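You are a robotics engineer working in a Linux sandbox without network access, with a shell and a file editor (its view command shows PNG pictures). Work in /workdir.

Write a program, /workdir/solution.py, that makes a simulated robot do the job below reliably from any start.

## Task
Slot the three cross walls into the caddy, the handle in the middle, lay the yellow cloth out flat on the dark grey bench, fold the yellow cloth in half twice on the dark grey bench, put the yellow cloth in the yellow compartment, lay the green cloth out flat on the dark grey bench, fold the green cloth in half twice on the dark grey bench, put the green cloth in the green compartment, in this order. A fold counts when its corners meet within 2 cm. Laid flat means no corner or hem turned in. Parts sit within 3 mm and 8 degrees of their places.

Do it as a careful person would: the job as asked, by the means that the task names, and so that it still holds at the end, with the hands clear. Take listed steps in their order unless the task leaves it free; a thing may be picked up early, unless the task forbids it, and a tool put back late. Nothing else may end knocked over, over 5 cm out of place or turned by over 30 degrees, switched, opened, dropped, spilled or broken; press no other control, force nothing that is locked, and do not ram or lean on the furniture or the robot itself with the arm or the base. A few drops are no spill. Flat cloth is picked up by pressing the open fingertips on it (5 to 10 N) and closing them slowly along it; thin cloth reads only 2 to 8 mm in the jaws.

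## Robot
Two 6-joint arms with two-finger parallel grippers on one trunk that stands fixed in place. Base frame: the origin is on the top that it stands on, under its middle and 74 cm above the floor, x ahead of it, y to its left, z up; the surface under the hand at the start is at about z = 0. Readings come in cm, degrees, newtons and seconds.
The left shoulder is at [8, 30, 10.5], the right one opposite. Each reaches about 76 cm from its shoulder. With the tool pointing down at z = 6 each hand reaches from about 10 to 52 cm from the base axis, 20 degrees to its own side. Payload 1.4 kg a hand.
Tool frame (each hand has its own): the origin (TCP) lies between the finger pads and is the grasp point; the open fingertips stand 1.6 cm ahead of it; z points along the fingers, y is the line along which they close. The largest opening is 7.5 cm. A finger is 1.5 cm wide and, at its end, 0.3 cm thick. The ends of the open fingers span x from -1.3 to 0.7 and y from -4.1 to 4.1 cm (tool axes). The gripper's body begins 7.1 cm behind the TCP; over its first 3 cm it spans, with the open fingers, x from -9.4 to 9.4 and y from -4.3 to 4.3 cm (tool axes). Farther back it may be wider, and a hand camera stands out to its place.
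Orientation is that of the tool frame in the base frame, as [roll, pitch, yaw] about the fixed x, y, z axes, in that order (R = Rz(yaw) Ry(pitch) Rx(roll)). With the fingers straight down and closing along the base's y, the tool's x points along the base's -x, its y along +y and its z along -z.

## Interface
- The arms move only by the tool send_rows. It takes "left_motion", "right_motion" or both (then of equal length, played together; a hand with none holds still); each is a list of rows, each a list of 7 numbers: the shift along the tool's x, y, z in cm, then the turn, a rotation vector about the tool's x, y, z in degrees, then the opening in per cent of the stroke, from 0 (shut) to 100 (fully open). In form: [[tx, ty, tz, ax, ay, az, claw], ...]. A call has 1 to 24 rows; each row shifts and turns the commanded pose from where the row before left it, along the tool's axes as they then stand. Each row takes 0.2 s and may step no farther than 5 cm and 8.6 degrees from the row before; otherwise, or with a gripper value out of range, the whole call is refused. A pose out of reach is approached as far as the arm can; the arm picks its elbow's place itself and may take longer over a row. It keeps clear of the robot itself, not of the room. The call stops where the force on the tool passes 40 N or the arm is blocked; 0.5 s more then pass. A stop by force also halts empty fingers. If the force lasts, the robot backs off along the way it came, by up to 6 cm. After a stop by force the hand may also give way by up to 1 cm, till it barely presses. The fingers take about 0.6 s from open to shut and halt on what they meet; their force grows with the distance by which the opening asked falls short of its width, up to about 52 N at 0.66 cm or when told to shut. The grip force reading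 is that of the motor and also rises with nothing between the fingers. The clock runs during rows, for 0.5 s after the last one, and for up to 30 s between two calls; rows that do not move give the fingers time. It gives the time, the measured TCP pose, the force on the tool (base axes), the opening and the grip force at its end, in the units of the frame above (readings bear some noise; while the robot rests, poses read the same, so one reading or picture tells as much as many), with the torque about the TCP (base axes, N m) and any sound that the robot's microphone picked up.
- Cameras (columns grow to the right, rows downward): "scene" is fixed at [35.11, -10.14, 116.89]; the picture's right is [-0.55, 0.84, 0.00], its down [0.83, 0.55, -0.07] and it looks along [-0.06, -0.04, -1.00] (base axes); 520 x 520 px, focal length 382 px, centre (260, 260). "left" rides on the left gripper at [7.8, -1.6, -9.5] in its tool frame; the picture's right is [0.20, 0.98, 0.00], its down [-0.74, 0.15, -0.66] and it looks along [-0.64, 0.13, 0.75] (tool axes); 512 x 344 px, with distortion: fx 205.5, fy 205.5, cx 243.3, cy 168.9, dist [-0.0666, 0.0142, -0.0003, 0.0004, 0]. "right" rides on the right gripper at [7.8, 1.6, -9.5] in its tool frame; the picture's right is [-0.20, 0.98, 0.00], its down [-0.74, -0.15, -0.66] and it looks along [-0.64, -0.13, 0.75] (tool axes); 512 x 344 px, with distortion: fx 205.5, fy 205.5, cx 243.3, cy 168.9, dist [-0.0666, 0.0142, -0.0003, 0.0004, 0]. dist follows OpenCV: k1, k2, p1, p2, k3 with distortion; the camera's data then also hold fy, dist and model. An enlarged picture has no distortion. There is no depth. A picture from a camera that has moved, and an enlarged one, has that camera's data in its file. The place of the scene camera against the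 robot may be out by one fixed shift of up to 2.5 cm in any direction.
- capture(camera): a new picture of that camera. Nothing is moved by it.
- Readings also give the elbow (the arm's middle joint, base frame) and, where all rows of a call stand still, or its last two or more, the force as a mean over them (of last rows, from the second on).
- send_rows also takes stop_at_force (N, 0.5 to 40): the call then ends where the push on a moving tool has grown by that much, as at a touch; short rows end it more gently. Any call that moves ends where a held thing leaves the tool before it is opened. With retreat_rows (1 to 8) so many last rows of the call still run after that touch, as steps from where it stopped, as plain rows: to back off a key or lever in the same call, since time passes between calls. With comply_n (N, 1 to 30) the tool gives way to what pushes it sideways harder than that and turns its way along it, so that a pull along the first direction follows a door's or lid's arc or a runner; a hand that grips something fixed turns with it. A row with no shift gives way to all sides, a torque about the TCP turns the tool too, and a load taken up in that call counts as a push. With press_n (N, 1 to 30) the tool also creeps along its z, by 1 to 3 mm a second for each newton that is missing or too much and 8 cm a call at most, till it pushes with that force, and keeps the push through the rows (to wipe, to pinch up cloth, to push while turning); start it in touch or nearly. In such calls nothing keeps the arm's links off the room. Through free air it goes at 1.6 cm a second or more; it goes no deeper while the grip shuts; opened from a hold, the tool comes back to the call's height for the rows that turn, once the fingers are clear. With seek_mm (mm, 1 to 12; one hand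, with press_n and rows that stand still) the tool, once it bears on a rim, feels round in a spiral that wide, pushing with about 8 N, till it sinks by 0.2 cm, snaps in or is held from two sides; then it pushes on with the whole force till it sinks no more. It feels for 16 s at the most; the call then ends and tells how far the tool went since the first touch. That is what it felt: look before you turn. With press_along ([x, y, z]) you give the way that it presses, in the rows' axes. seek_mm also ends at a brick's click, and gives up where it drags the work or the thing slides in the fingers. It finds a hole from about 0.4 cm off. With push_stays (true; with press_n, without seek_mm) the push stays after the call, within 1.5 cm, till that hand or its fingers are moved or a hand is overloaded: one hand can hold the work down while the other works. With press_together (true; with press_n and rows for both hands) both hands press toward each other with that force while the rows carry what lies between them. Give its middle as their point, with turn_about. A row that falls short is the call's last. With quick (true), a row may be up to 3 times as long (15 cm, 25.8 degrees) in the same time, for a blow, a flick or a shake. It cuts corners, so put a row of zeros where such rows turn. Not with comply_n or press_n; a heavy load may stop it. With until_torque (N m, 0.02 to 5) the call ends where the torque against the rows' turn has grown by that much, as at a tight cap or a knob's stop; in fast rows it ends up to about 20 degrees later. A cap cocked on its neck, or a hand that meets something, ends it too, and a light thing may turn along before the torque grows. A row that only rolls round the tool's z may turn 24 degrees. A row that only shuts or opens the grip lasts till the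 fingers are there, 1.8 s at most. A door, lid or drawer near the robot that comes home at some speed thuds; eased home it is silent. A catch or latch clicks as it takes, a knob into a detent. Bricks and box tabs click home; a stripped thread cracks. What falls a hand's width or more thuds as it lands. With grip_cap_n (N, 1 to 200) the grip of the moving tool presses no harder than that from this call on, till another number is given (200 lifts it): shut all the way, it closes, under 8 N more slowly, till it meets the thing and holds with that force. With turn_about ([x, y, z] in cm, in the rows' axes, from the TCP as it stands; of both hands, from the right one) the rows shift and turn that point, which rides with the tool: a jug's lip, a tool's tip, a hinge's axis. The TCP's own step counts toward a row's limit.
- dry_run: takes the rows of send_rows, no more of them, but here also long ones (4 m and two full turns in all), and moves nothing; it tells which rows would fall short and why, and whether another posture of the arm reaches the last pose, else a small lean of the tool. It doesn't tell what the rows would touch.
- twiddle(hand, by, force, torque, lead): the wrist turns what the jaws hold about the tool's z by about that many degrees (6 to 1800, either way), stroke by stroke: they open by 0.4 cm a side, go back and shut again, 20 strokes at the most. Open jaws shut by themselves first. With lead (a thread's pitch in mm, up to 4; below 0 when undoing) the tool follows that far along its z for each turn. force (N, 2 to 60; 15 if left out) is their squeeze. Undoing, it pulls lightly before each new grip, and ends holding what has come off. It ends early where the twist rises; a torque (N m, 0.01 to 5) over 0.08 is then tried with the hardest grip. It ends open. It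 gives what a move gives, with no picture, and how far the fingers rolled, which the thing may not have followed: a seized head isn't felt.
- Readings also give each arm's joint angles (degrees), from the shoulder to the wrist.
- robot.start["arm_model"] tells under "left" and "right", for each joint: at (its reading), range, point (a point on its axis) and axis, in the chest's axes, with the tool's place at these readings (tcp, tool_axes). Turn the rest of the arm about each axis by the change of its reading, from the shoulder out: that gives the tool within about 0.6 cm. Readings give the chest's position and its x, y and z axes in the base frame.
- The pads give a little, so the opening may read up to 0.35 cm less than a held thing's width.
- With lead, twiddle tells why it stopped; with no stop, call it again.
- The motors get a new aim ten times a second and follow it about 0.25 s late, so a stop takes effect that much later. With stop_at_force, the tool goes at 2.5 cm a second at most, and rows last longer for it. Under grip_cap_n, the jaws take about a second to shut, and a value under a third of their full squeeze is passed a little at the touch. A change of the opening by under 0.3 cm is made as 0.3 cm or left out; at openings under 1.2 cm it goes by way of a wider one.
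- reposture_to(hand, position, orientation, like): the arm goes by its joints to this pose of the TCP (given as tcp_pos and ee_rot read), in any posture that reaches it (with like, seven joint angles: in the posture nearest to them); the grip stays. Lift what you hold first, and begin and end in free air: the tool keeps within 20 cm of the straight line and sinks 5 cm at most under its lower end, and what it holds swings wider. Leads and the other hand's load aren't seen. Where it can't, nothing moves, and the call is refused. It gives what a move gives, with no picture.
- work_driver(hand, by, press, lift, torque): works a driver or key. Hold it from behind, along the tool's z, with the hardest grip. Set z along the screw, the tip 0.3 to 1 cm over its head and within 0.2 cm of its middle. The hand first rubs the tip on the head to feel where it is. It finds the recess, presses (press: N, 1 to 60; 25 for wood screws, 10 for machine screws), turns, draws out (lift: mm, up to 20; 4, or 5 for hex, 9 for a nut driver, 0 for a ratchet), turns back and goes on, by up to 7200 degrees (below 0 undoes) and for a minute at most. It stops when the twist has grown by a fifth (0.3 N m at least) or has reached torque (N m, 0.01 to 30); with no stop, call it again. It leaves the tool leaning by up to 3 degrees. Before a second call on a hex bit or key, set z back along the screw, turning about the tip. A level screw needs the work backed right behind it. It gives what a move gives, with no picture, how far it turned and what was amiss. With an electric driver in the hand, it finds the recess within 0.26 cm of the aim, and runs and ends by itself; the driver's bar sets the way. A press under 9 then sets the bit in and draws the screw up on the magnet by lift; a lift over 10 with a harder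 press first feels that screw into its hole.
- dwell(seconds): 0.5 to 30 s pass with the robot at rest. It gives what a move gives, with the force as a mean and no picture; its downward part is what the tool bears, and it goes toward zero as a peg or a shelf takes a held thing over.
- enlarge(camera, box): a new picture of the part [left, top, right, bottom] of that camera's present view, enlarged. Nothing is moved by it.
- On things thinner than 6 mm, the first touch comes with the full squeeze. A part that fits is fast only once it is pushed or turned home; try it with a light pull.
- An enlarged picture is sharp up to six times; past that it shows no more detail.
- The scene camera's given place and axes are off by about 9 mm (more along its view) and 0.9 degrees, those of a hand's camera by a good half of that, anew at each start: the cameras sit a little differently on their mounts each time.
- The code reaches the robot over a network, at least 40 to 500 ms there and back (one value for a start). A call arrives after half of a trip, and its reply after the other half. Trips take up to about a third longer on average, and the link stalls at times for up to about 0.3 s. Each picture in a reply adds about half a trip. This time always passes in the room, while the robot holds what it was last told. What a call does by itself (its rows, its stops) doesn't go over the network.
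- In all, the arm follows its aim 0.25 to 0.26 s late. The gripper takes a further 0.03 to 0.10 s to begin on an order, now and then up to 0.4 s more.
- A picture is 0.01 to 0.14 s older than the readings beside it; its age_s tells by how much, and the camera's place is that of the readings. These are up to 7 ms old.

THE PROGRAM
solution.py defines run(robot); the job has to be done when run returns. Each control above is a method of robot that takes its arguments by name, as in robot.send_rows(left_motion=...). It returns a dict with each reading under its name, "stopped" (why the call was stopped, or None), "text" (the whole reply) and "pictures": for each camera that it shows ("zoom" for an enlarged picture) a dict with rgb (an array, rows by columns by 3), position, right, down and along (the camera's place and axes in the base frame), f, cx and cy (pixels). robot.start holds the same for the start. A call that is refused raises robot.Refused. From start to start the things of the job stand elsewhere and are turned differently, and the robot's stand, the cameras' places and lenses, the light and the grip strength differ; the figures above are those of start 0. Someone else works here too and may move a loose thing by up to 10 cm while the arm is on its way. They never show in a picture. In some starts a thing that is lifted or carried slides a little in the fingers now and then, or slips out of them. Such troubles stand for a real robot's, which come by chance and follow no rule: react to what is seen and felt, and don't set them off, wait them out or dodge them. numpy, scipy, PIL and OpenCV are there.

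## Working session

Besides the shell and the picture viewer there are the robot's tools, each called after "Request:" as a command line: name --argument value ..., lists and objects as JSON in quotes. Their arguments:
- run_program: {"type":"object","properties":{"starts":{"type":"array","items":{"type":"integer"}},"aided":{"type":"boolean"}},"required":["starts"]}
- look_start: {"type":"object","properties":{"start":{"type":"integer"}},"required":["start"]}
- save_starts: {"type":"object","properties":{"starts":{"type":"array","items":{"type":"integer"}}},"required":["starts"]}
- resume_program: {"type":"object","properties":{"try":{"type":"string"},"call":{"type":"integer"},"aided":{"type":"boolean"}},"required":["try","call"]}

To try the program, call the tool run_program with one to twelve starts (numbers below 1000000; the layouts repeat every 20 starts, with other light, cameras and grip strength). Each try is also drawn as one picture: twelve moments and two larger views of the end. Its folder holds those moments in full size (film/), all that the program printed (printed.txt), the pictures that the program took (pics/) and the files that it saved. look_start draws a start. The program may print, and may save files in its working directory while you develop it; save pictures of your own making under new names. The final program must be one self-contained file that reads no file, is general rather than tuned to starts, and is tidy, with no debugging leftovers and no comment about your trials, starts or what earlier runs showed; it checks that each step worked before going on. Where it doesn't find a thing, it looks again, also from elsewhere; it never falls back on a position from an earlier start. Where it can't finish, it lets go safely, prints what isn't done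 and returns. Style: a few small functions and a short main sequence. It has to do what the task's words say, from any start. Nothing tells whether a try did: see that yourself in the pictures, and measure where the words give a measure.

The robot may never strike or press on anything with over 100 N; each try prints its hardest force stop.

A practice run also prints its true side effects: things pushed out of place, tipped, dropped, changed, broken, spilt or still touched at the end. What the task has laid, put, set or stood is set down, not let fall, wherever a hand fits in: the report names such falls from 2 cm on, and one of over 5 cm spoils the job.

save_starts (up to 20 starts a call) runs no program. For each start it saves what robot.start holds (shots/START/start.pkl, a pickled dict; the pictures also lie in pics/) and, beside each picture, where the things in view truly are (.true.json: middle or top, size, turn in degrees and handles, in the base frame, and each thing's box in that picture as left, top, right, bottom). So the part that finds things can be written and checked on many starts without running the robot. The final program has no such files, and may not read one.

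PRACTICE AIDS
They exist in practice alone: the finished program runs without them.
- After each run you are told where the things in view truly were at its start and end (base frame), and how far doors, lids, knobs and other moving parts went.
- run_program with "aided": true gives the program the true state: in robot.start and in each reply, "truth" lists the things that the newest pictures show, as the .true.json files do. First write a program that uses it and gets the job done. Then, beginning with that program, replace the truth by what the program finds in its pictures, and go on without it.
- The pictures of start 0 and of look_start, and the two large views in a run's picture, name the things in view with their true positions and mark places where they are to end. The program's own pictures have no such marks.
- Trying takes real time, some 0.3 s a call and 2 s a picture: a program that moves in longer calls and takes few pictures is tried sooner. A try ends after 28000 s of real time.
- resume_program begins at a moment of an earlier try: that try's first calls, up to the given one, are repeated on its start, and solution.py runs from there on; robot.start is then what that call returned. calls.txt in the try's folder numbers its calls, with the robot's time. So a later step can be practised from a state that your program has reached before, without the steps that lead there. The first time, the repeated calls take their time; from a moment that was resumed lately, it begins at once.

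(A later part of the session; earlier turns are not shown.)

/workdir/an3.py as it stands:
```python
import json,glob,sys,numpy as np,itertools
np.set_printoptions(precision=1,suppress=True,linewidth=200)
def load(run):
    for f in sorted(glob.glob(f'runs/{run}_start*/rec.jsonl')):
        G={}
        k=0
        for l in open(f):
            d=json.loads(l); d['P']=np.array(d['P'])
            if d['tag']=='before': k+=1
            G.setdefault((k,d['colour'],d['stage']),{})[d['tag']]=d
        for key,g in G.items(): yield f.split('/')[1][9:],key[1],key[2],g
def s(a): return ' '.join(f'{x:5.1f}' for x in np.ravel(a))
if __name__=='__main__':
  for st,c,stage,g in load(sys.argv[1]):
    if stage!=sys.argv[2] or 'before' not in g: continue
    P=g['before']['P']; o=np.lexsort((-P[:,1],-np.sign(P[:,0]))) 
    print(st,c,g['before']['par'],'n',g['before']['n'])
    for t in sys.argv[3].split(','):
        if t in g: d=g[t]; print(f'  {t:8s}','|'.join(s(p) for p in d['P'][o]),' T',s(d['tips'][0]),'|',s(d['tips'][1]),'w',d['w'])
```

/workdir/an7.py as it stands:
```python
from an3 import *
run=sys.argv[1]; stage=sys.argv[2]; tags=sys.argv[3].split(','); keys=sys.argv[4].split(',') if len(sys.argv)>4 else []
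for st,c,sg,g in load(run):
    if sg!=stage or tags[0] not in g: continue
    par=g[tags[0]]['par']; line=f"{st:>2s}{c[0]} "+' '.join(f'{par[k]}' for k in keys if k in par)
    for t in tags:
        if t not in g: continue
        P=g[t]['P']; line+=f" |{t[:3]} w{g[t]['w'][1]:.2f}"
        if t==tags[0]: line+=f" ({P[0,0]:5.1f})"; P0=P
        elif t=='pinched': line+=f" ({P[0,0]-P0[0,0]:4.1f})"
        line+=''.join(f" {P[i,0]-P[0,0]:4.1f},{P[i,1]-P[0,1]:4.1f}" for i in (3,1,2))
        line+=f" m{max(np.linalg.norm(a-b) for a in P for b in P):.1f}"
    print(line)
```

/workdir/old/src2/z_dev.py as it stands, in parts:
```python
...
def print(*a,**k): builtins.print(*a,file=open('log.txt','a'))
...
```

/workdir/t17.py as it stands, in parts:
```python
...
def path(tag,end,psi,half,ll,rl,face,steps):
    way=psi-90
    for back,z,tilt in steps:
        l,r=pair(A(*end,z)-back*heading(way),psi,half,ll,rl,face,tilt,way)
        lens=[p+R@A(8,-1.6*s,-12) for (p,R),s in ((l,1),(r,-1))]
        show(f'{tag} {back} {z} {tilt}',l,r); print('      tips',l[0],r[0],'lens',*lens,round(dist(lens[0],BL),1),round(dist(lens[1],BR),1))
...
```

```bash
cd /workdir && cat > an11.py <<'E'
from an3 import *
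run=sys.argv[1]
for st,c,sg,g in load(run):
    if sg!='once' or 'done' not in g: continue
    B,P,D=g['before']['P'],g['pinched']['P'],g['done']['P']; T=np.array(g['pinched']['tips'])
    o=[int(np.argmax(B[:,:2]@d)) for d in ([1,-1],[1,1],[-1,1],[-1,-1])]; B,P,D=B[o],P[o],D[o]
    s=f"{st:>2s}{c[0]} {list(g['before']['par'].values())} "
    for name,f,n,t,w in (('L',1,2,T[0],g['pinched']['w'][0]),('R',0,3,T[1],g['pinched']['w'][1])):
        s+=f"|{name} w{w:.2f} {t[0]-(B[f,0]+B[n,0])/2:5.2f} mv {P[f,0]-B[f,0]:4.1f} {P[n,0]-B[n,0]:4.1f} -> {D[f,0]-D[n,0]:4.1f},{D[f,1]-D[n,1]:4.1f} "
    print(s)
E
python3 an11.py 072; python3 an7.py 072 twice before,missed,pinched,done stack | cut -c1-200;  python3 an7.py 072 in before,missed,pinched,laid,done toward,depth,stack | cut -c1-220
```

```text
80y [5.2, -0.15] |L w0.18 -0.87 mv -2.0  2.2 ->  0.1, 0.1 |R w0.20 -1.63 mv -2.4  1.9 ->  1.0,-0.4 
81y [5.2, -0.15] |L w0.29 -0.71 mv -2.3  2.0 ->  0.5,-0.3 |R w0.19 -1.89 mv -2.2  2.2 ->  0.6,-0.5 
82y [5.2, -0.15] |L w0.16 -0.06 mv -2.2  2.1 ->  0.3, 0.1 |R w0.19 -1.29 mv -2.3  2.1 ->  1.0,-0.4 
82g [4.6, -0.15] |L w0.19  0.20 mv -1.7  2.1 ->  0.4, 0.1 |R w0.19 -1.09 mv -2.3  2.2 ->  0.9,-0.4 
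84y [5.2, 0.1] |L w0.17  0.31 mv -1.9  2.3 ->  0.2,-0.0 |R w0.20 -0.66 mv -2.0  2.2 ->  1.1,-0.3 
84g [5.2, -0.15] |L w0.17  0.27 mv -2.2  2.0 ->  0.6,-0.2 |R w0.17 -0.52 mv -1.9  3.0 ->  0.7,-0.6 
85y [5.2, -0.15] |L w0.23 -0.31 mv -2.4  2.0 ->  0.2, 0.1 |R w0.23 -1.02 mv -2.4  1.9 ->  0.9,-0.5 
85g [5.2, 0.1] |L w0.23 -0.83 mv -2.3  1.9 ->  0.4, 0.1 |R w0.20 -1.23 mv -2.0  2.4 ->  0.8,-0.5 
86y [5.2, -0.15] |L w0.18 -0.11 mv -1.7  2.3 ->  0.3, 1.7 |R w0.16 -0.84 mv -2.0  6.0 ->  9.8,-2.4 
86g [5.2, 0.1] |L w0.18 -0.15 mv -1.9  2.1 -> -0.0,-0.1 |R w0.18 -0.48 mv -2.1  2.2 ->  0.8,-0.4 
87y [5.2, -0.15] |L w0.21  0.42 mv -2.0  2.3 ->  0.4,-0.2 |R w0.19  0.22 mv -2.1  2.2 ->  0.9,-0.5 
88y [5.2, 0.1] |L w0.22  0.60 mv -1.9  2.3 ->  0.3,-0.0 |R w0.18 -0.91 mv -2.3  2.1 ->  0.7,-0.3 
88g [5.2, -0.15] |L w0.18  0.34 mv -1.8  2.4 ->  0.3,-0.5 |R w0.22 -1.18 mv -2.4  1.9 ->  0.4,-0.5 
89y [4.6, 0.1] |L w0.18 -0.30 mv -1.9  2.1 ->  0.4,-0.2 |R w0.23 -0.77 mv -2.0  2.4 ->  0.6,-0.7 
89g [4.6, -0.15] |L w0.21 -0.33 mv -2.1  2.1 ->  0.3, 0.1 |R w0.23 -1.19 mv -2.1  2.3 ->  0.9,-0.4 
90y [5.2, -0.15] |L w0.18  0.14 mv -2.1  2.2 ->  0.5,-0.0 |R w0.26 -1.09 mv -2.3  2.0 ->  0.8,-0.5 
90g [4.6, 0.1] |L w0.18  0.12 mv -2.2  2.1 ->  0.3,-0.1 |R w0.18 -0.66 mv -2.2  2.2 ->  0.7,-0.5 
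91y [5.2, 0.1] |L w0.18  0.32 mv -1.8  2.4 ->  0.3, 0.2 |R w0.19 -0.85 mv -2.2  2.1 ->  0.8,-0.4 
91g [4.6, -0.15] |L w0.18  0.45 mv -1.9  2.3 ->  0.3, 0.0 |R w0.23 -0.73 mv -2.5  2.1 ->  0.9,-0.4 
80y 0 |bef w4.93 (-13.9)  0.3, 0.9 28.1, 0.4 28.1, 0.6 m28.1 |pin w0.33 ( 1.0)  0.1, 1.0 25.4, 1.4 24.5, 1.2 m25.4 |don w2.97  0.4, 0.9  0.3,-0.3  1.1,-0.1 m1.5
81y 0.15 |bef w4.99 (-13.6)  0.5, 0.6 28.1, 0.6 28.4, 1.2 m28.4 |pin w0.36 ( 0.6)  0.3, 0.7 25.4, 1.1 24.5, 1.3 m25.4 |don w3.00  0.7, 0.6 -0.1, 0.2  0.8, 0.4 m1.4
82y 0 |bef w4.99 (-14.2)  0.3, 0.9 28.1, 0.3 27.9, 0.6 m28.1 |pin w0.32 ( 0.8)  0.1, 1.1 25.3, 1.3 24.3, 1.3 m25.4 |don w3.01  0.3, 1.1  0.2,-0.2  1.0, 0.1 m1.6
82g 0.15 |bef w4.99 (-14.3)  0.4, 0.8 28.1, 0.2 28.0, 0.6 m28.1 |pin w0.48 ( 0.4)  0.3, 0.9 25.4, 0.8 24.5, 0.9 m25.4 |don w3.01  0.5, 0.8  0.2, 0.1  0.9, 0.2 m1.6
84y 0.15 |bef w4.93 (-14.5)  0.2, 1.0 28.1, 0.4 28.1, 0.6 m28.1 |pin w0.46 ( 0.7)  0.0, 1.1 26.4, 1.5 25.5, 1.7 m26.4 |don w3.02  0.3, 1.1  0.0,-0.4  1.1,-0.1 m1.6
84g 0 |bef w4.99 (-14.8)  0.7, 0.7 28.1,-0.1 28.2, 0.5 m28.2 |pin w0.41 ( 1.4)  0.2, 1.0 26.1, 1.2 24.8, 1.4 m26.1 |don w3.02  0.2, 1.0 -0.7, 0.2  0.2, 0.7 m1.3
85y 0.15 |bef w4.94 (-14.2)  0.4, 0.9 28.1, 0.4 28.0, 0.6 m28.1 |pin w0.32 ( 1.5) -0.9, 2.0 23.6, 2.2 22.8, 2.0 m24.5 |don w3.04 -0.4, 1.9 -1.2, 0.2  0.4,-0.4 m2.7
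85g 0 |bef w4.92 (-13.6)  0.5, 0.8 28.0, 0.1 27.8, 0.5 m28.0 |pin w0.30 ( 2.0) -1.0, 2.6 24.3, 2.6 23.8, 2.4 m25.3 |don w3.04 -1.3, 2.8 -4.1, 2.7 -1.4, 2.1 m4.9
86y 0.15 |bef w4.99 (-13.2) -1.3, 4.7 28.0, 1.4 26.3, 1.5 m29.5 |pin w0.35 ( 0.8) -1.6, 4.8 24.5, 2.1 23.5, 2.8 m26.2 |don w3.01 -1.1, 4.9  0.7, 1.3  4.2, 1.5 m6.3
86g 0.15 |bef w4.99 (-14.6)  0.3, 0.8 28.0, 0.1 28.1, 0.2 m28.1 |pin w0.53 ( 0.2)  0.2, 0.8 26.7, 1.3 26.0, 1.1 m26.8 |don w3.04  0.4, 0.9 -0.8,-0.1  0.0, 0.0 m1.7
87y 0.15 |bef w4.97 (-15.0)  0.5, 0.8 28.1,-0.3 28.2, 0.1 m28.2 |pin w0.32 ( 0.6)  0.2, 0.9 25.6, 0.4 24.3, 0.5 m25.6 |don w3.02  0.4, 0.9  0.2,-0.3  0.7, 0.1 m1.3
88y 0 |bef w4.92 (-14.6)  0.4, 0.6 27.8, 0.2 27.8, 0.5 m27.8 |pin w0.48 ( 0.6)  0.2, 0.7 26.3, 2.4 25.7, 1.7 m26.5 |don w3.00  0.6, 0.8 -0.4, 0.1  0.4, 0.3 m1.2
88g 0 |bef w4.92 (-14.0)  0.1,-0.2 26.9,-0.3 28.1, 0.6 m28.1 |mis w0.22  0.4,-0.2 24.9, 0.7 25.9, 1.6 m26.0
88g 0 |bef w5.02 (-14.0)  0.4,-0.2 27.1, 0.2 27.4, 1.2 m27.4 |mis w0.22  0.5,-0.1 24.2, 0.6 26.2, 1.8 m26.3
88g 0 |bef w5.04 (-14.1)  0.5,-0.1 27.2, 0.1 27.8, 0.9 m27.8 |pin w0.70 ( 0.3)  0.3, 0.3 23.5, 2.5 25.9, 2.4 m26.1 |don w3.00  1.1, 0.2  0.1,-0.9  1.4,-0.9 m1.8
89y 0 |bef w4.97 (-14.3)  0.6, 0.6 28.0, 0.1 28.2, 0.5 m28.2 |pin w0.31 ( 1.0)  0.2, 0.7 25.9, 0.9 24.7, 1.0 m25.9 |don w3.04  0.8, 0.5 -0.0,-0.3  0.9,-0.0 m1.3
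89g 0 |bef w4.99 (-14.0)  0.3, 0.9 28.1, 0.7 28.0, 1.0 m28.1 |pin w0.34 ( 0.8) -0.0, 1.1 25.2, 1.5 24.2, 1.4 m25.2 |don w2.99  0.3, 1.1  0.1,-0.1  0.8, 0.1 m1.6
90y 0.15 |bef w5.00 (-14.3)  0.5, 0.8 28.0, 0.2 28.1, 0.7 m28.1 |pin w0.33 ( 0.1)  0.4, 0.8 25.8, 0.4 24.5, 0.6 m25.8 |don w2.96  0.6, 0.7 -0.2,-0.3  0.5, 0.0 m1.4
90g 0.15 |bef w5.00 (-14.5)  0.2, 0.8 28.1, 0.1 28.2, 0.5 m28.2 |pin w0.33 ( 0.2)  0.2, 0.7 25.7, 0.3 25.1, 0.7 m25.7 |don w3.03  0.7, 0.7 -0.6,-0.6  0.6,-0.2 m2.0
91y 0.15 |bef w5.00 (-14.2)  0.3, 0.8 28.0, 0.4 27.9, 0.7 m28.0 |pin w0.43 ( 0.9) -0.0, 1.0 25.8, 1.6 26.1, 2.5 m26.2 |don w3.02  0.1, 1.2 -0.2,-0.3  1.0,-0.4 m1.9
91g 0 |bef w4.94 (-14.5)  0.4, 0.9 28.1, 0.3 28.1, 0.7 m28.1 |pin w0.38 ( 1.2)  0.1, 1.2 25.0, 1.3 24.2, 1.4 m25.0 |don w2.95  0.3, 1.0  0.4,-0.5  1.5,-0.2 m2.0
80y 180 4.6 0.25 |bef w5.59 (  7.4) -0.3,-0.9 -0.3, 0.3 -1.0,-0.0 m1.4 |pin w1.06 (-1.3) -0.7,-0.1 -2.7, 1.0 -3.1, 0.3 m3.7 |lai w0.99 -6.9,-6.2  6.8,-1.7  5.1,-2.8 m15.0 |don w2.42 -6.9,-6.3  9.6,-1.2  9.3,-1.9 m17.3
81y -90 4.6 0.25 |bef w5.62 (  6.9) -0.7, 0.5 -0.1,-0.2 -0.4, 0.7 m1.4 |pin w1.18 (-0.7) -1.1,-0.3 -0.1,-0.4 -1.6,-0.5 m2.1 |lai w1.15 -0.7, 1.5 14.2, 2.7 12.5, 2.6 m15.1 |don w2.45 -0.7, 1.5 15.8, 2.2 15.7, 2.7 m16.5
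81y -90 4.6 0.25 |bef w5.64 (  8.4) -1.0, 1.3  3.1, 0.2  3.5, 1.0 m5.3 |mis w0.55 -0.9, 1.0  4.5,-0.2  4.7, 0.6 m6.0 |don w5.62 -1.1, 1.0  4.2,-0.3  4.5, 0.6 m5.8
81y -90 4.6 0.25 |bef w5.64 ( 14.7) -1.2, 0.7  2.7, 2.1  4.3, 3.4 m6.4 |pin w0.48 ( 0.2) -1.3, 0.8  3.2, 2.9  4.5, 4.5 m7.1 |lai w0.48 -1.2, 0.8  3.3, 2.5  5.5, 4.2 m7.7 |don w2.40 -1.1, 0.8  3.5, 2.6  6.2, 4.5 m8.3
81y -90 4.6 0.25 |bef w5.64 ( 14.9) -1.7, 0.4  3.2, 4.3  5.7, 6.5 m9.6 |mis w0.00 -1.6, 0.4  3.3, 4.4  5.8, 6.7 m9.8 |don w5.57 -1.8, 0.4  1.5, 4.2  3.1, 6.7 m8.1
82y 0 4.6 0.25 |bef w5.60 ( -6.8)  0.2, 1.0  0.2,-0.2  1.0, 0.1 m1.6 |mis w0.32  0.2, 1.1  0.2,-0.2  1.3,-0.0 m2.0 |don w5.60  1.1, 1.2  0.1,-0.2  0.9,-0.0 m1.8
82y 0 4.6 0.25 |bef w5.60 ( -6.8)  1.2, 1.0  0.1,-0.2  1.0,-0.1 m1.7 |mis w0.26  1.4, 1.0  0.1,-0.2  1.1, 0.1 m1.9 |don w5.63  1.4, 0.8  0.1,-0.2  1.5,-0.3 m1.8
82y 0 4.6 0.25 |bef w5.63 ( -7.0)  1.3, 1.0  0.1,-0.2  1.5,-0.1 m1.8 |pin w0.29 ( 0.5)  1.8, 0.6  0.1,-0.2  1.7, 0.3 m2.0 |lai w0.29  0.7, 1.4  0.3, 0.3  2.4,-0.3 m2.7 |don w2.40  0.7, 1.3  0.4, 0.2  2.7,-0.3 m3.0
82g 180 6.4 0.5 |bef w7.49 (  7.0) -0.4,-0.8 -0.2,-0.1 -0.9,-0.3 m1.6 |pin w0.77 (-1.3)  0.0,-1.4  0.1,-1.0 -3.0, 0.2 m6.4 |lai w0.32 -1.6,-0.1  0.5,-2.0 -6.7,-1.8 m7.9 |don w2.43 -3.6,-0.3  0.6,-1.3 -0.8, 0.0 m4.3
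84y -90 6.4 0.25 |bef w7.51 (  6.4) -1.2, 0.5  0.5, 0.0  1.1, 1.9 m2.8 |mis w0.35  0.5,-0.6 -0.1,-0.3 -0.7, 1.8 m3.0 |don w7.37 -0.2, 1.2 -0.2,-0.5  0.0, 1.5 m2.2
84y -90 6.4 0.25 |bef w7.37 (  6.5) -0.1, 1.2 -0.1,-0.4  0.1, 1.5 m2.1 |mis w0.61 -0.9, 1.3  0.0, 0.0 -0.5, 1.3 m2.4 |don w7.37  0.5, 1.9  1.0,-0.1  1.5, 1.3 m2.1
84y -90 6.4 0.25 |bef w7.37 (  6.2) -0.0, 2.0  0.9, 0.2  1.1, 1.8 m2.1 |pin w0.41 (-5.8)  0.3, 2.8  1.3, 0.0  1.1, 2.5 m4.0 |lai w0.41  0.6, 2.7  1.4,-0.1  1.3, 2.3 m4.2 |don w2.41  0.1, 2.9  1.5, 0.5  2.0, 2.2 m3.0
84g -90 4.6 0.5 |bef w5.60 (  6.9) -0.9, 0.3  0.2,-0.4 -0.2, 0.7 m1.3 |mis w0.32  2.8, 0.4  1.2,-0.1  0.3,-0.2 m3.0 |don w5.63  1.1,-0.4  0.6,-1.8  0.1,-1.1 m2.1
84g -90 4.6 0.5 |bef w5.60 (  5.1)  1.1,-0.7  0.4,-1.9  0.0,-1.1 m1.9 |mis w0.38  1.2, 1.6  0.4,-0.5  0.3, 0.6 m2.5 |don w5.63  0.8, 0.8 -0.1,-0.9  0.1, 0.1 m1.9
84g -90 4.6 0.5 |bef w5.60 (  6.0)  0.5, 0.8  0.1,-0.8  0.0, 0.3 m1.7 |pin w0.43 (-3.7)  1.3, 2.3  0.8,-0.1  0.9, 1.1 m2.7 |lai w0.41  1.2, 2.0  0.8, 0.0  1.0, 1.2 m2.4 |don w2.38 -0.8, 1.3  0.8, 0.1  0.6, 1.6 m2.0
85y -90 4.6 0.5 |bef w5.64 (  6.5) -2.0,-0.5 -0.0,-1.1  1.1, 0.9 m3.4 |mis w0.33 -1.4,-0.2  1.2, 0.2  0.4, 1.7 m3.2 |don w5.56 -1.5,-0.2  1.0,-0.8  1.5, 0.6 m3.2
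85y -90 4.6 0.5 |bef w5.56 (  6.2) -1.5,-0.4  1.1,-0.7  1.4, 0.8 m3.2 |mis w0.29  0.6, 0.6  0.6, 0.4 -0.1, 1.2 m2.9 |don w5.65 -0.0, 0.4  1.3,-1.2  0.9, 0.5 m2.1
85y -90 4.6 0.5 |bef w5.62 (  6.3) -0.1, 0.2  0.8,-1.7  1.0, 0.3 m2.1 |pin w0.30 (-2.6)  0.2, 0.2  0.6,-2.0  0.6,-0.3 m2.3 |lai w0.30  2.0, 1.6  0.7,-1.9  0.8,-0.2 m4.5 |don w2.38 -1.9, 0.7  1.5,-1.0  0.7,-0.4 m3.8
85g 180 6.4 0.5 |bef w7.50 (  4.9)  0.9,-2.9  3.8,-3.2  1.3,-2.3 m5.0 |mis w0.51  0.7,-3.3  3.0,-4.3  0.6,-3.6 m5.3 |don w7.36  1.2,-2.4  3.8,-2.2  1.1,-1.3 m4.4
85g 180 6.4 0.5 |bef w7.36 (  4.9)  0.6,-2.5  3.2,-2.9  0.7,-2.0 m4.3 |mis w0.45  0.6,-2.6  2.1,-4.4  0.1,-1.1 m4.9 |don w7.36  1.1,-2.6  3.4,-3.2  0.9,-1.7 m4.7
85g 180 6.4 0.5 |bef w7.36 (  5.0)  0.7,-2.8  3.1,-3.4  0.7,-1.8 m4.6 |pin w0.40 (-0.8)  0.1,-3.1  0.7,-4.7  0.1,-0.6 m4.9 |lai w0.38 -0.7,-2.2  0.0,-4.0 -1.5, 0.3 m4.6 |don w2.40  0.8,-2.3  3.2,-3.3  0.5,-0.8 m4.6
86y -90 6.4 0.5 |bef w7.50 (  7.9) -4.7,-1.6 -1.3, 0.6 -1.2, 4.4 m7.0 |mis w0.35 -2.3, 0.3 -0.2, 2.4 -1.7, 4.3 m4.6 |don w7.43 -3.5,-0.6 -1.2, 1.1 -1.2, 3.6 m4.8
86y -90 6.4 0.5 |bef w7.43 (  7.2) -3.6,-0.4 -1.2, 1.0 -0.7, 3.8 m5.1 |mis w0.57  0.9, 1.1  0.6, 2.1 -0.7, 3.8 m3.9 |don w7.43  1.6, 1.6  1.6, 2.0  1.1, 3.7 m4.3
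86y -90 6.4 0.5 |bef w7.43 (  3.2)  1.4, 2.1  1.1, 2.8  1.8, 3.8 m4.3 |pin w0.57 (-2.0)  1.0, 1.8  0.6, 2.6 -0.6, 4.1 m4.2 |lai w0.55  0.9, 1.4  0.7, 2.6  0.1, 4.1 m4.1 |don w2.39  0.9, 0.4  1.2, 2.5  1.0, 3.8 m4.5
86g 180 6.4 0.25 |bef w7.45 (  6.6) -0.5,-0.8  0.8, 0.1  0.0, 0.0 m1.7 |mis w0.37  1.0,-1.4 -0.5,-2.4 -1.3,-1.4 m5.9 |don w7.41 -0.4,-1.0 -0.6,-0.9 -2.2,-0.2 m2.6
86g 180 6.4 0.25 |bef w7.41 (  7.4) -0.4,-1.0 -0.7,-0.4 -2.1,-0.2 m2.2 |pin w0.69 (-2.4) -0.1,-0.5 -3.5,-1.0 -4.4,-1.9 m6.6 |lai w0.48  0.1,-0.3 -3.1,-1.0 -3.9,-1.1 m6.8 |don w2.44 -2.0, 0.9 -0.4, 0.6 -1.3, 0.3 m2.2
87y 180 4.6 0.25 |bef w5.60 (  6.8) -0.3,-0.9 -0.2, 0.3 -0.8,-0.2 m1.4 |pin w0.97 (-1.9) -0.6,-0.2 -1.6, 0.7 -1.8, 0.1 m2.5 |lai w0.92  0.1,-0.9  8.1, 0.1 18.0,-2.0 m19.0 |don w2.42  0.1,-0.9  8.1,-0.4 20.7,-0.8 m20.7
87y 180 4.6 0.25 |bef w5.57 ( -7.1) -0.1,-1.0 14.9,-3.6 17.2,-0.9 m17.6 |mis w0.64 -0.3,-1.0 12.7,-3.1  9.8,-3.2 m13.1 |don w5.64 -0.3,-1.0 12.2,-3.6 11.0,-1.7 m12.8
87y 180 4.6 0.25 |bef w5.60 ( -6.6) -0.4,-1.0 11.8,-4.2 17.0,-2.1 m17.5 |pin w0.60 ( 3.3) -0.4,-1.0 11.4,-3.9 14.4,-1.5 m15.0 |lai w0.60 -0.5,-1.0 13.3,-5.7 17.4,-3.7 m18.6 |don w2.40 -0.5,-0.9 12.7,-4.0 17.6,-1.8 m18.2
87y 180 4.6 0.25 |bef w5.63 ( -6.3) -0.6,-0.9 11.5,-2.9 17.2, 0.0 m17.9 |pin w1.08 ( 2.8) -0.9,-1.0 11.8,-4.3 14.8,-0.5 m15.8 |lai w0.64 -1.0,-1.0 12.2,-5.7 14.0,-1.3 m15.2 |don w2.36 -1.0,-0.9 11.9,-6.0 17.2,-2.5 m18.7
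88y -90 6.4 0.5 |bef w7.48 (  6.8) -0.7, 0.5 -0.0,-0.4  0.3, 0.7 m1.3 |mis w0.60 -1.0, 0.6  0.5, 0.1  0.4, 1.1 m2.6 |don w7.40  0.4, 1.0  0.4,-0.4  0.5, 0.5 m1.4
88y -90 6.4 0.5 |bef w7.40 (  6.1)  0.3, 1.3  0.7,-0.3  0.7, 0.7 m1.7 |pin w0.66 (-5.2) -0.2, 1.0  0.0, 0.0  0.1, 1.2 m1.8 |lai w0.64 -0.1, 0.9  0.3, 0.0  0.3, 1.2 m1.8 |don w2.38 -0.6, 1.0 -0.4, 0.2  1.7, 1.7 m2.6
88g 180 4.6 0.5 |bef w5.58 (  7.6) -1.1,-0.3 -0.2, 0.9 -1.6, 0.7 m1.8 |mis w0.40 -1.0, 2.2 -1.8, 2.7 -6.8, 1.0 m7.7 |don w5.60 -0.9, 0.7 -1.0, 2.1 -1.9, 1.7 m2.7
88g 180 4.6 0.5 |bef w5.56 (  7.4) -0.9, 0.6 -0.8, 2.0 -1.7, 1.8 m2.7 |mis w0.48  0.0,-0.5 -2.1, 3.4 -5.4, 2.3 m8.3 |don w5.64 -0.4, 0.2 -1.0, 1.7 -1.9, 1.8 m2.8
88g 180 4.6 0.5 |bef w5.60 (  7.3) -0.3, 0.1 -0.9, 1.6 -1.9, 1.8 m2.8 |pin w0.38 (-1.2) -0.3,-0.7  0.1, 0.7 -2.3, 2.3 m5.0 |lai w0.36 -0.5, 0.6  0.1,-0.3 -2.2, 2.8 m5.8 |don w2.36 -1.6, 0.4  0.1, 0.9 -2.0, 2.1 m3.8
89y 180 6.4 0.5 |bef w7.49 (  7.2) -0.8,-0.6 -0.0, 0.3 -0.9,-0.1 m1.2 |mis w0.34  1.1,-2.6  0.0,-0.1 -0.5,-0.8 m3.0 |don w7.41  2.8,-1.8  0.6, 0.1 -0.2,-0.2 m4.0
89y 180 6.4 0.5 |bef w7.41 (  5.0)  2.4,-2.3  0.7, 0.2 -0.5,-0.1 m4.1 |pin w0.70 (-0.9) -0.7,-1.7  0.0,-0.4 -1.7,-0.1 m3.9 |lai w0.68  0.2,-1.9  0.5,-0.5 -1.4,-0.9 m4.0 |don w2.39 -1.2,-0.5 -0.4, 0.8 -1.8, 0.9 m2.7
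89g -90 4.6 0.5 |bef w5.54 (  6.9) -1.0, 0.2  0.3, 0.3  0.2, 1.1 m1.9 |mis w0.36  1.4, 2.2  0.2, 0.1 -0.9,-0.5 m4.2 |don w5.56 -0.4, 1.0  0.6,-0.3 -0.3,-0.3 m3.0
89g -90 4.6 0.5 |bef w5.59 (  6.5)  0.2, 0.9  0.4,-0.4 -0.3, 0.5 m2.2 |pin w0.81 (-1.4)  0.4, 1.5 -0.5,-0.3 -2.2,-0.4 m3.6 |lai w0.36  0.2, 1.2 -1.7, 0.5 -2.5, 0.2 m3.9 |don w2.37 -0.2, 0.6  1.4,-0.4  0.8, 0.5 m1.9
90y 180 6.4 0.5 |bef w7.47 (  6.8) -0.6,-0.8  0.2, 0.4 -0.4,-0.2 m1.5 |mis w0.37  0.9,-3.1  0.0, 0.0 -0.6,-0.5 m3.4 |don w7.40 -0.2,-1.3 -0.4, 0.7 -1.5, 0.7 m2.6
90y 180 6.4 0.5 |bef w7.40 (  7.3) -0.1,-0.8 -0.7, 0.6 -1.7, 0.8 m2.3 |mis w0.59 -0.4,-2.3 -0.2,-0.7 -1.2,-0.5 m4.2 |don w7.36 -0.9,-2.3 -0.8, 0.5 -1.7, 0.9 m3.3
90y 180 6.4 0.5 |bef w7.36 (  7.2) -1.0,-2.2 -0.8, 0.6 -1.6, 0.9 m3.3 |pin w0.78 (-2.7) -2.4,-0.5 -0.9, 2.1 -1.4, 2.9 m4.0 |lai w0.74 -2.2,-2.1 -0.8, 1.8 -3.2, 3.4 m6.2 |don w2.41 -0.4, 1.5  0.0, 2.0 -0.9, 4.1 m4.2
90g 0 6.4 0.25 |bef w7.51 ( -6.2)  0.7, 0.7 -0.6,-0.6  0.7,-0.2 m2.0 |mis w0.37  1.1, 0.6 -0.8,-0.6  1.8, 1.0 m4.2 |don w7.44  1.2, 0.7 -0.9,-0.7  1.9,-1.0 m2.8
90g 0 6.4 0.25 |bef w7.44 ( -5.6)  1.3, 0.6 -0.8,-0.8  1.5,-0.9 m2.7 |pin w0.78 (-0.1)  1.3, 0.6 -0.9,-0.7  0.3, 0.2 m2.7 |lai w0.59  1.4, 0.4 -1.1,-0.1  1.2, 0.2 m2.6 |don w2.44  1.4, 0.4 -1.3, 0.0  1.1, 0.0 m2.7
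91y 0 4.6 0.25 |bef w5.60 ( -6.7)  0.0, 1.2 -0.2,-0.3  1.0,-0.4 m1.9 |mis w0.41  0.1, 1.1 -0.2,-0.4  1.2,-0.2 m1.7 |don w5.60  0.2, 1.1 -0.3,-0.4  1.2,-0.2 m1.7
91y 0 4.6 0.25 |bef w5.60 ( -6.8)  0.3, 1.1 -0.3,-0.4  1.2,-0.3 m1.7 |mis w0.29  0.4, 1.1 -0.3,-0.4  1.6, 0.1 m2.0 |don w5.58  0.5, 1.1 -0.4,-0.1  1.6, 0.2 m2.1
91y 0 4.6 0.25 |bef w5.59 ( -6.8)  0.5, 1.0 -0.4,-0.0  1.7, 0.2 m2.2 |pin w0.29 (-0.1)  0.4, 1.0 -0.3,-0.0  2.2, 0.3 m2.5 |lai w0.29  0.2, 1.2  0.1, 0.1  2.1, 0.4 m2.2 |don w2.39  0.3, 1.2  0.1, 0.1  2.4, 0.3 m2.5
91g 180 4.6 0.5 |bef w5.54 (  7.2) -0.2,-1.0 -0.5, 0.4 -1.5, 0.1 m2.0 |mis w0.46  1.3,-0.3 -1.9, 0.9 -3.8, 0.1 m5.7 |don w5.62 -0.1,-1.3 -0.5, 0.4 -1.4,-0.1 m2.5
91g 180 4.6 0.5 |bef w5.62 (  7.0)  0.0,-1.3 -0.4, 0.2 -1.4,-0.4 m2.5 |mis w0.31 -0.9,-2.5 -4.1,-0.6 -5.8,-2.1 m6.2 |don w5.58 -0.2,-0.9  0.2, 0.3 -0.4, 0.2 m1.9
91g 180 4.6 0.5 |bef w5.60 (  6.8)  0.0,-0.8  0.2, 0.2 -0.4,-0.1 m1.6 |pin w0.34 (-0.8) -0.6,-0.4  0.5, 1.1 -1.2, 1.9 m3.1 |lai w0.32 -0.8, 0.9  1.1, 1.4 -0.8, 2.9 m3.7 |don w2.40 -1.0, 0.1  0.0, 1.2 -0.5, 0.7 m1.5
```

```bash
cd /workdir && ls runs/072_start91 | tail -75 | tr '\n' ' '; python3 - <<'E'
import sys; sys.argv=['x']
from an3 import *
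import os,cv2
ims=[]
for st,c,sg,g in load('072'):
    if sg=='in' and g.get('before',{}).get('par',{}).get('toward')==0:
        n0=g['before']['n']; n1=g['done']['n']
        for f in sorted(glob.glob(f'runs/072_start{st}/k*.jpg')):
            if n0<int(os.path.basename(f)[1:4])<=n1 and f[-7:-4] in('mir','pir','lar'):
                im=cv2.imread(f)[:260,96:416]; cv2.putText(im,st+c[0]+f[-7:-4]+str(g.get('missed',g.get('pinched'))['w'][1]),(3,14),0,.5,(255,0,255),1); ims.append(im)
while len(ims)%4: ims.append(ims[0]*0)
cv2.imwrite('v/m.png',np.vstack([np.hstack(ims[i:i+4]) for i in range(0,len(ims),4)]))
E
```

```text
k053_135s.jpg k054_135s.jpg k055_147pil.jpg k056_148pir.jpg k057_150hul.jpg k058_155c.jpg k059_168c.jpg k060_183c.jpg k061_187s.jpg k062_200pir.jpg k063_202s.jpg k064_204s.jpg k065_206dor.jpg k066_225c.jpg k067_228.jpg k068_242c.jpg k069_245s.jpg k070_264mir.jpg k071_277e.jpg k072_281.jpg k073_284s.jpg k074_300mir.jpg k075_313e.jpg k076_317.jpg k077_330c.jpg k078_333s.jpg k079_349pir.jpg k080_352lar.jpg k081_357e.jpg k082_360c.jpg k083_368c.jpg k084_377c.jpg k085_379s.jpg k086_379s.jpg k087_380s.jpg k088_380s.jpg k089_394pil.jpg k090_395pir.jpg k091_397hul.jpg k092_402c.jpg k093_418c.jpg k094_422s.jpg k095_435pir.jpg k096_437s.jpg k097_439s.jpg k098_441dor.jpg k099_460c.jpg k100_463.jpg k101_477c.jpg k102_480s.jpg k103_498mir.jpg k104_511e.jpg k105_515.jpg k106_532c.jpg k107_535s.jpg k108_553mir.jpg k109_566e.jpg k110_570.jpg k111_584c.jpg k112_587s.jpg k113_605pir.jpg k114_608lar.jpg k115_613e.jpg log.txt p066.png p068.png p077.png p099.png p101.png p106.png p111.png pics printed.txt rec.jsonl solution.py 
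```

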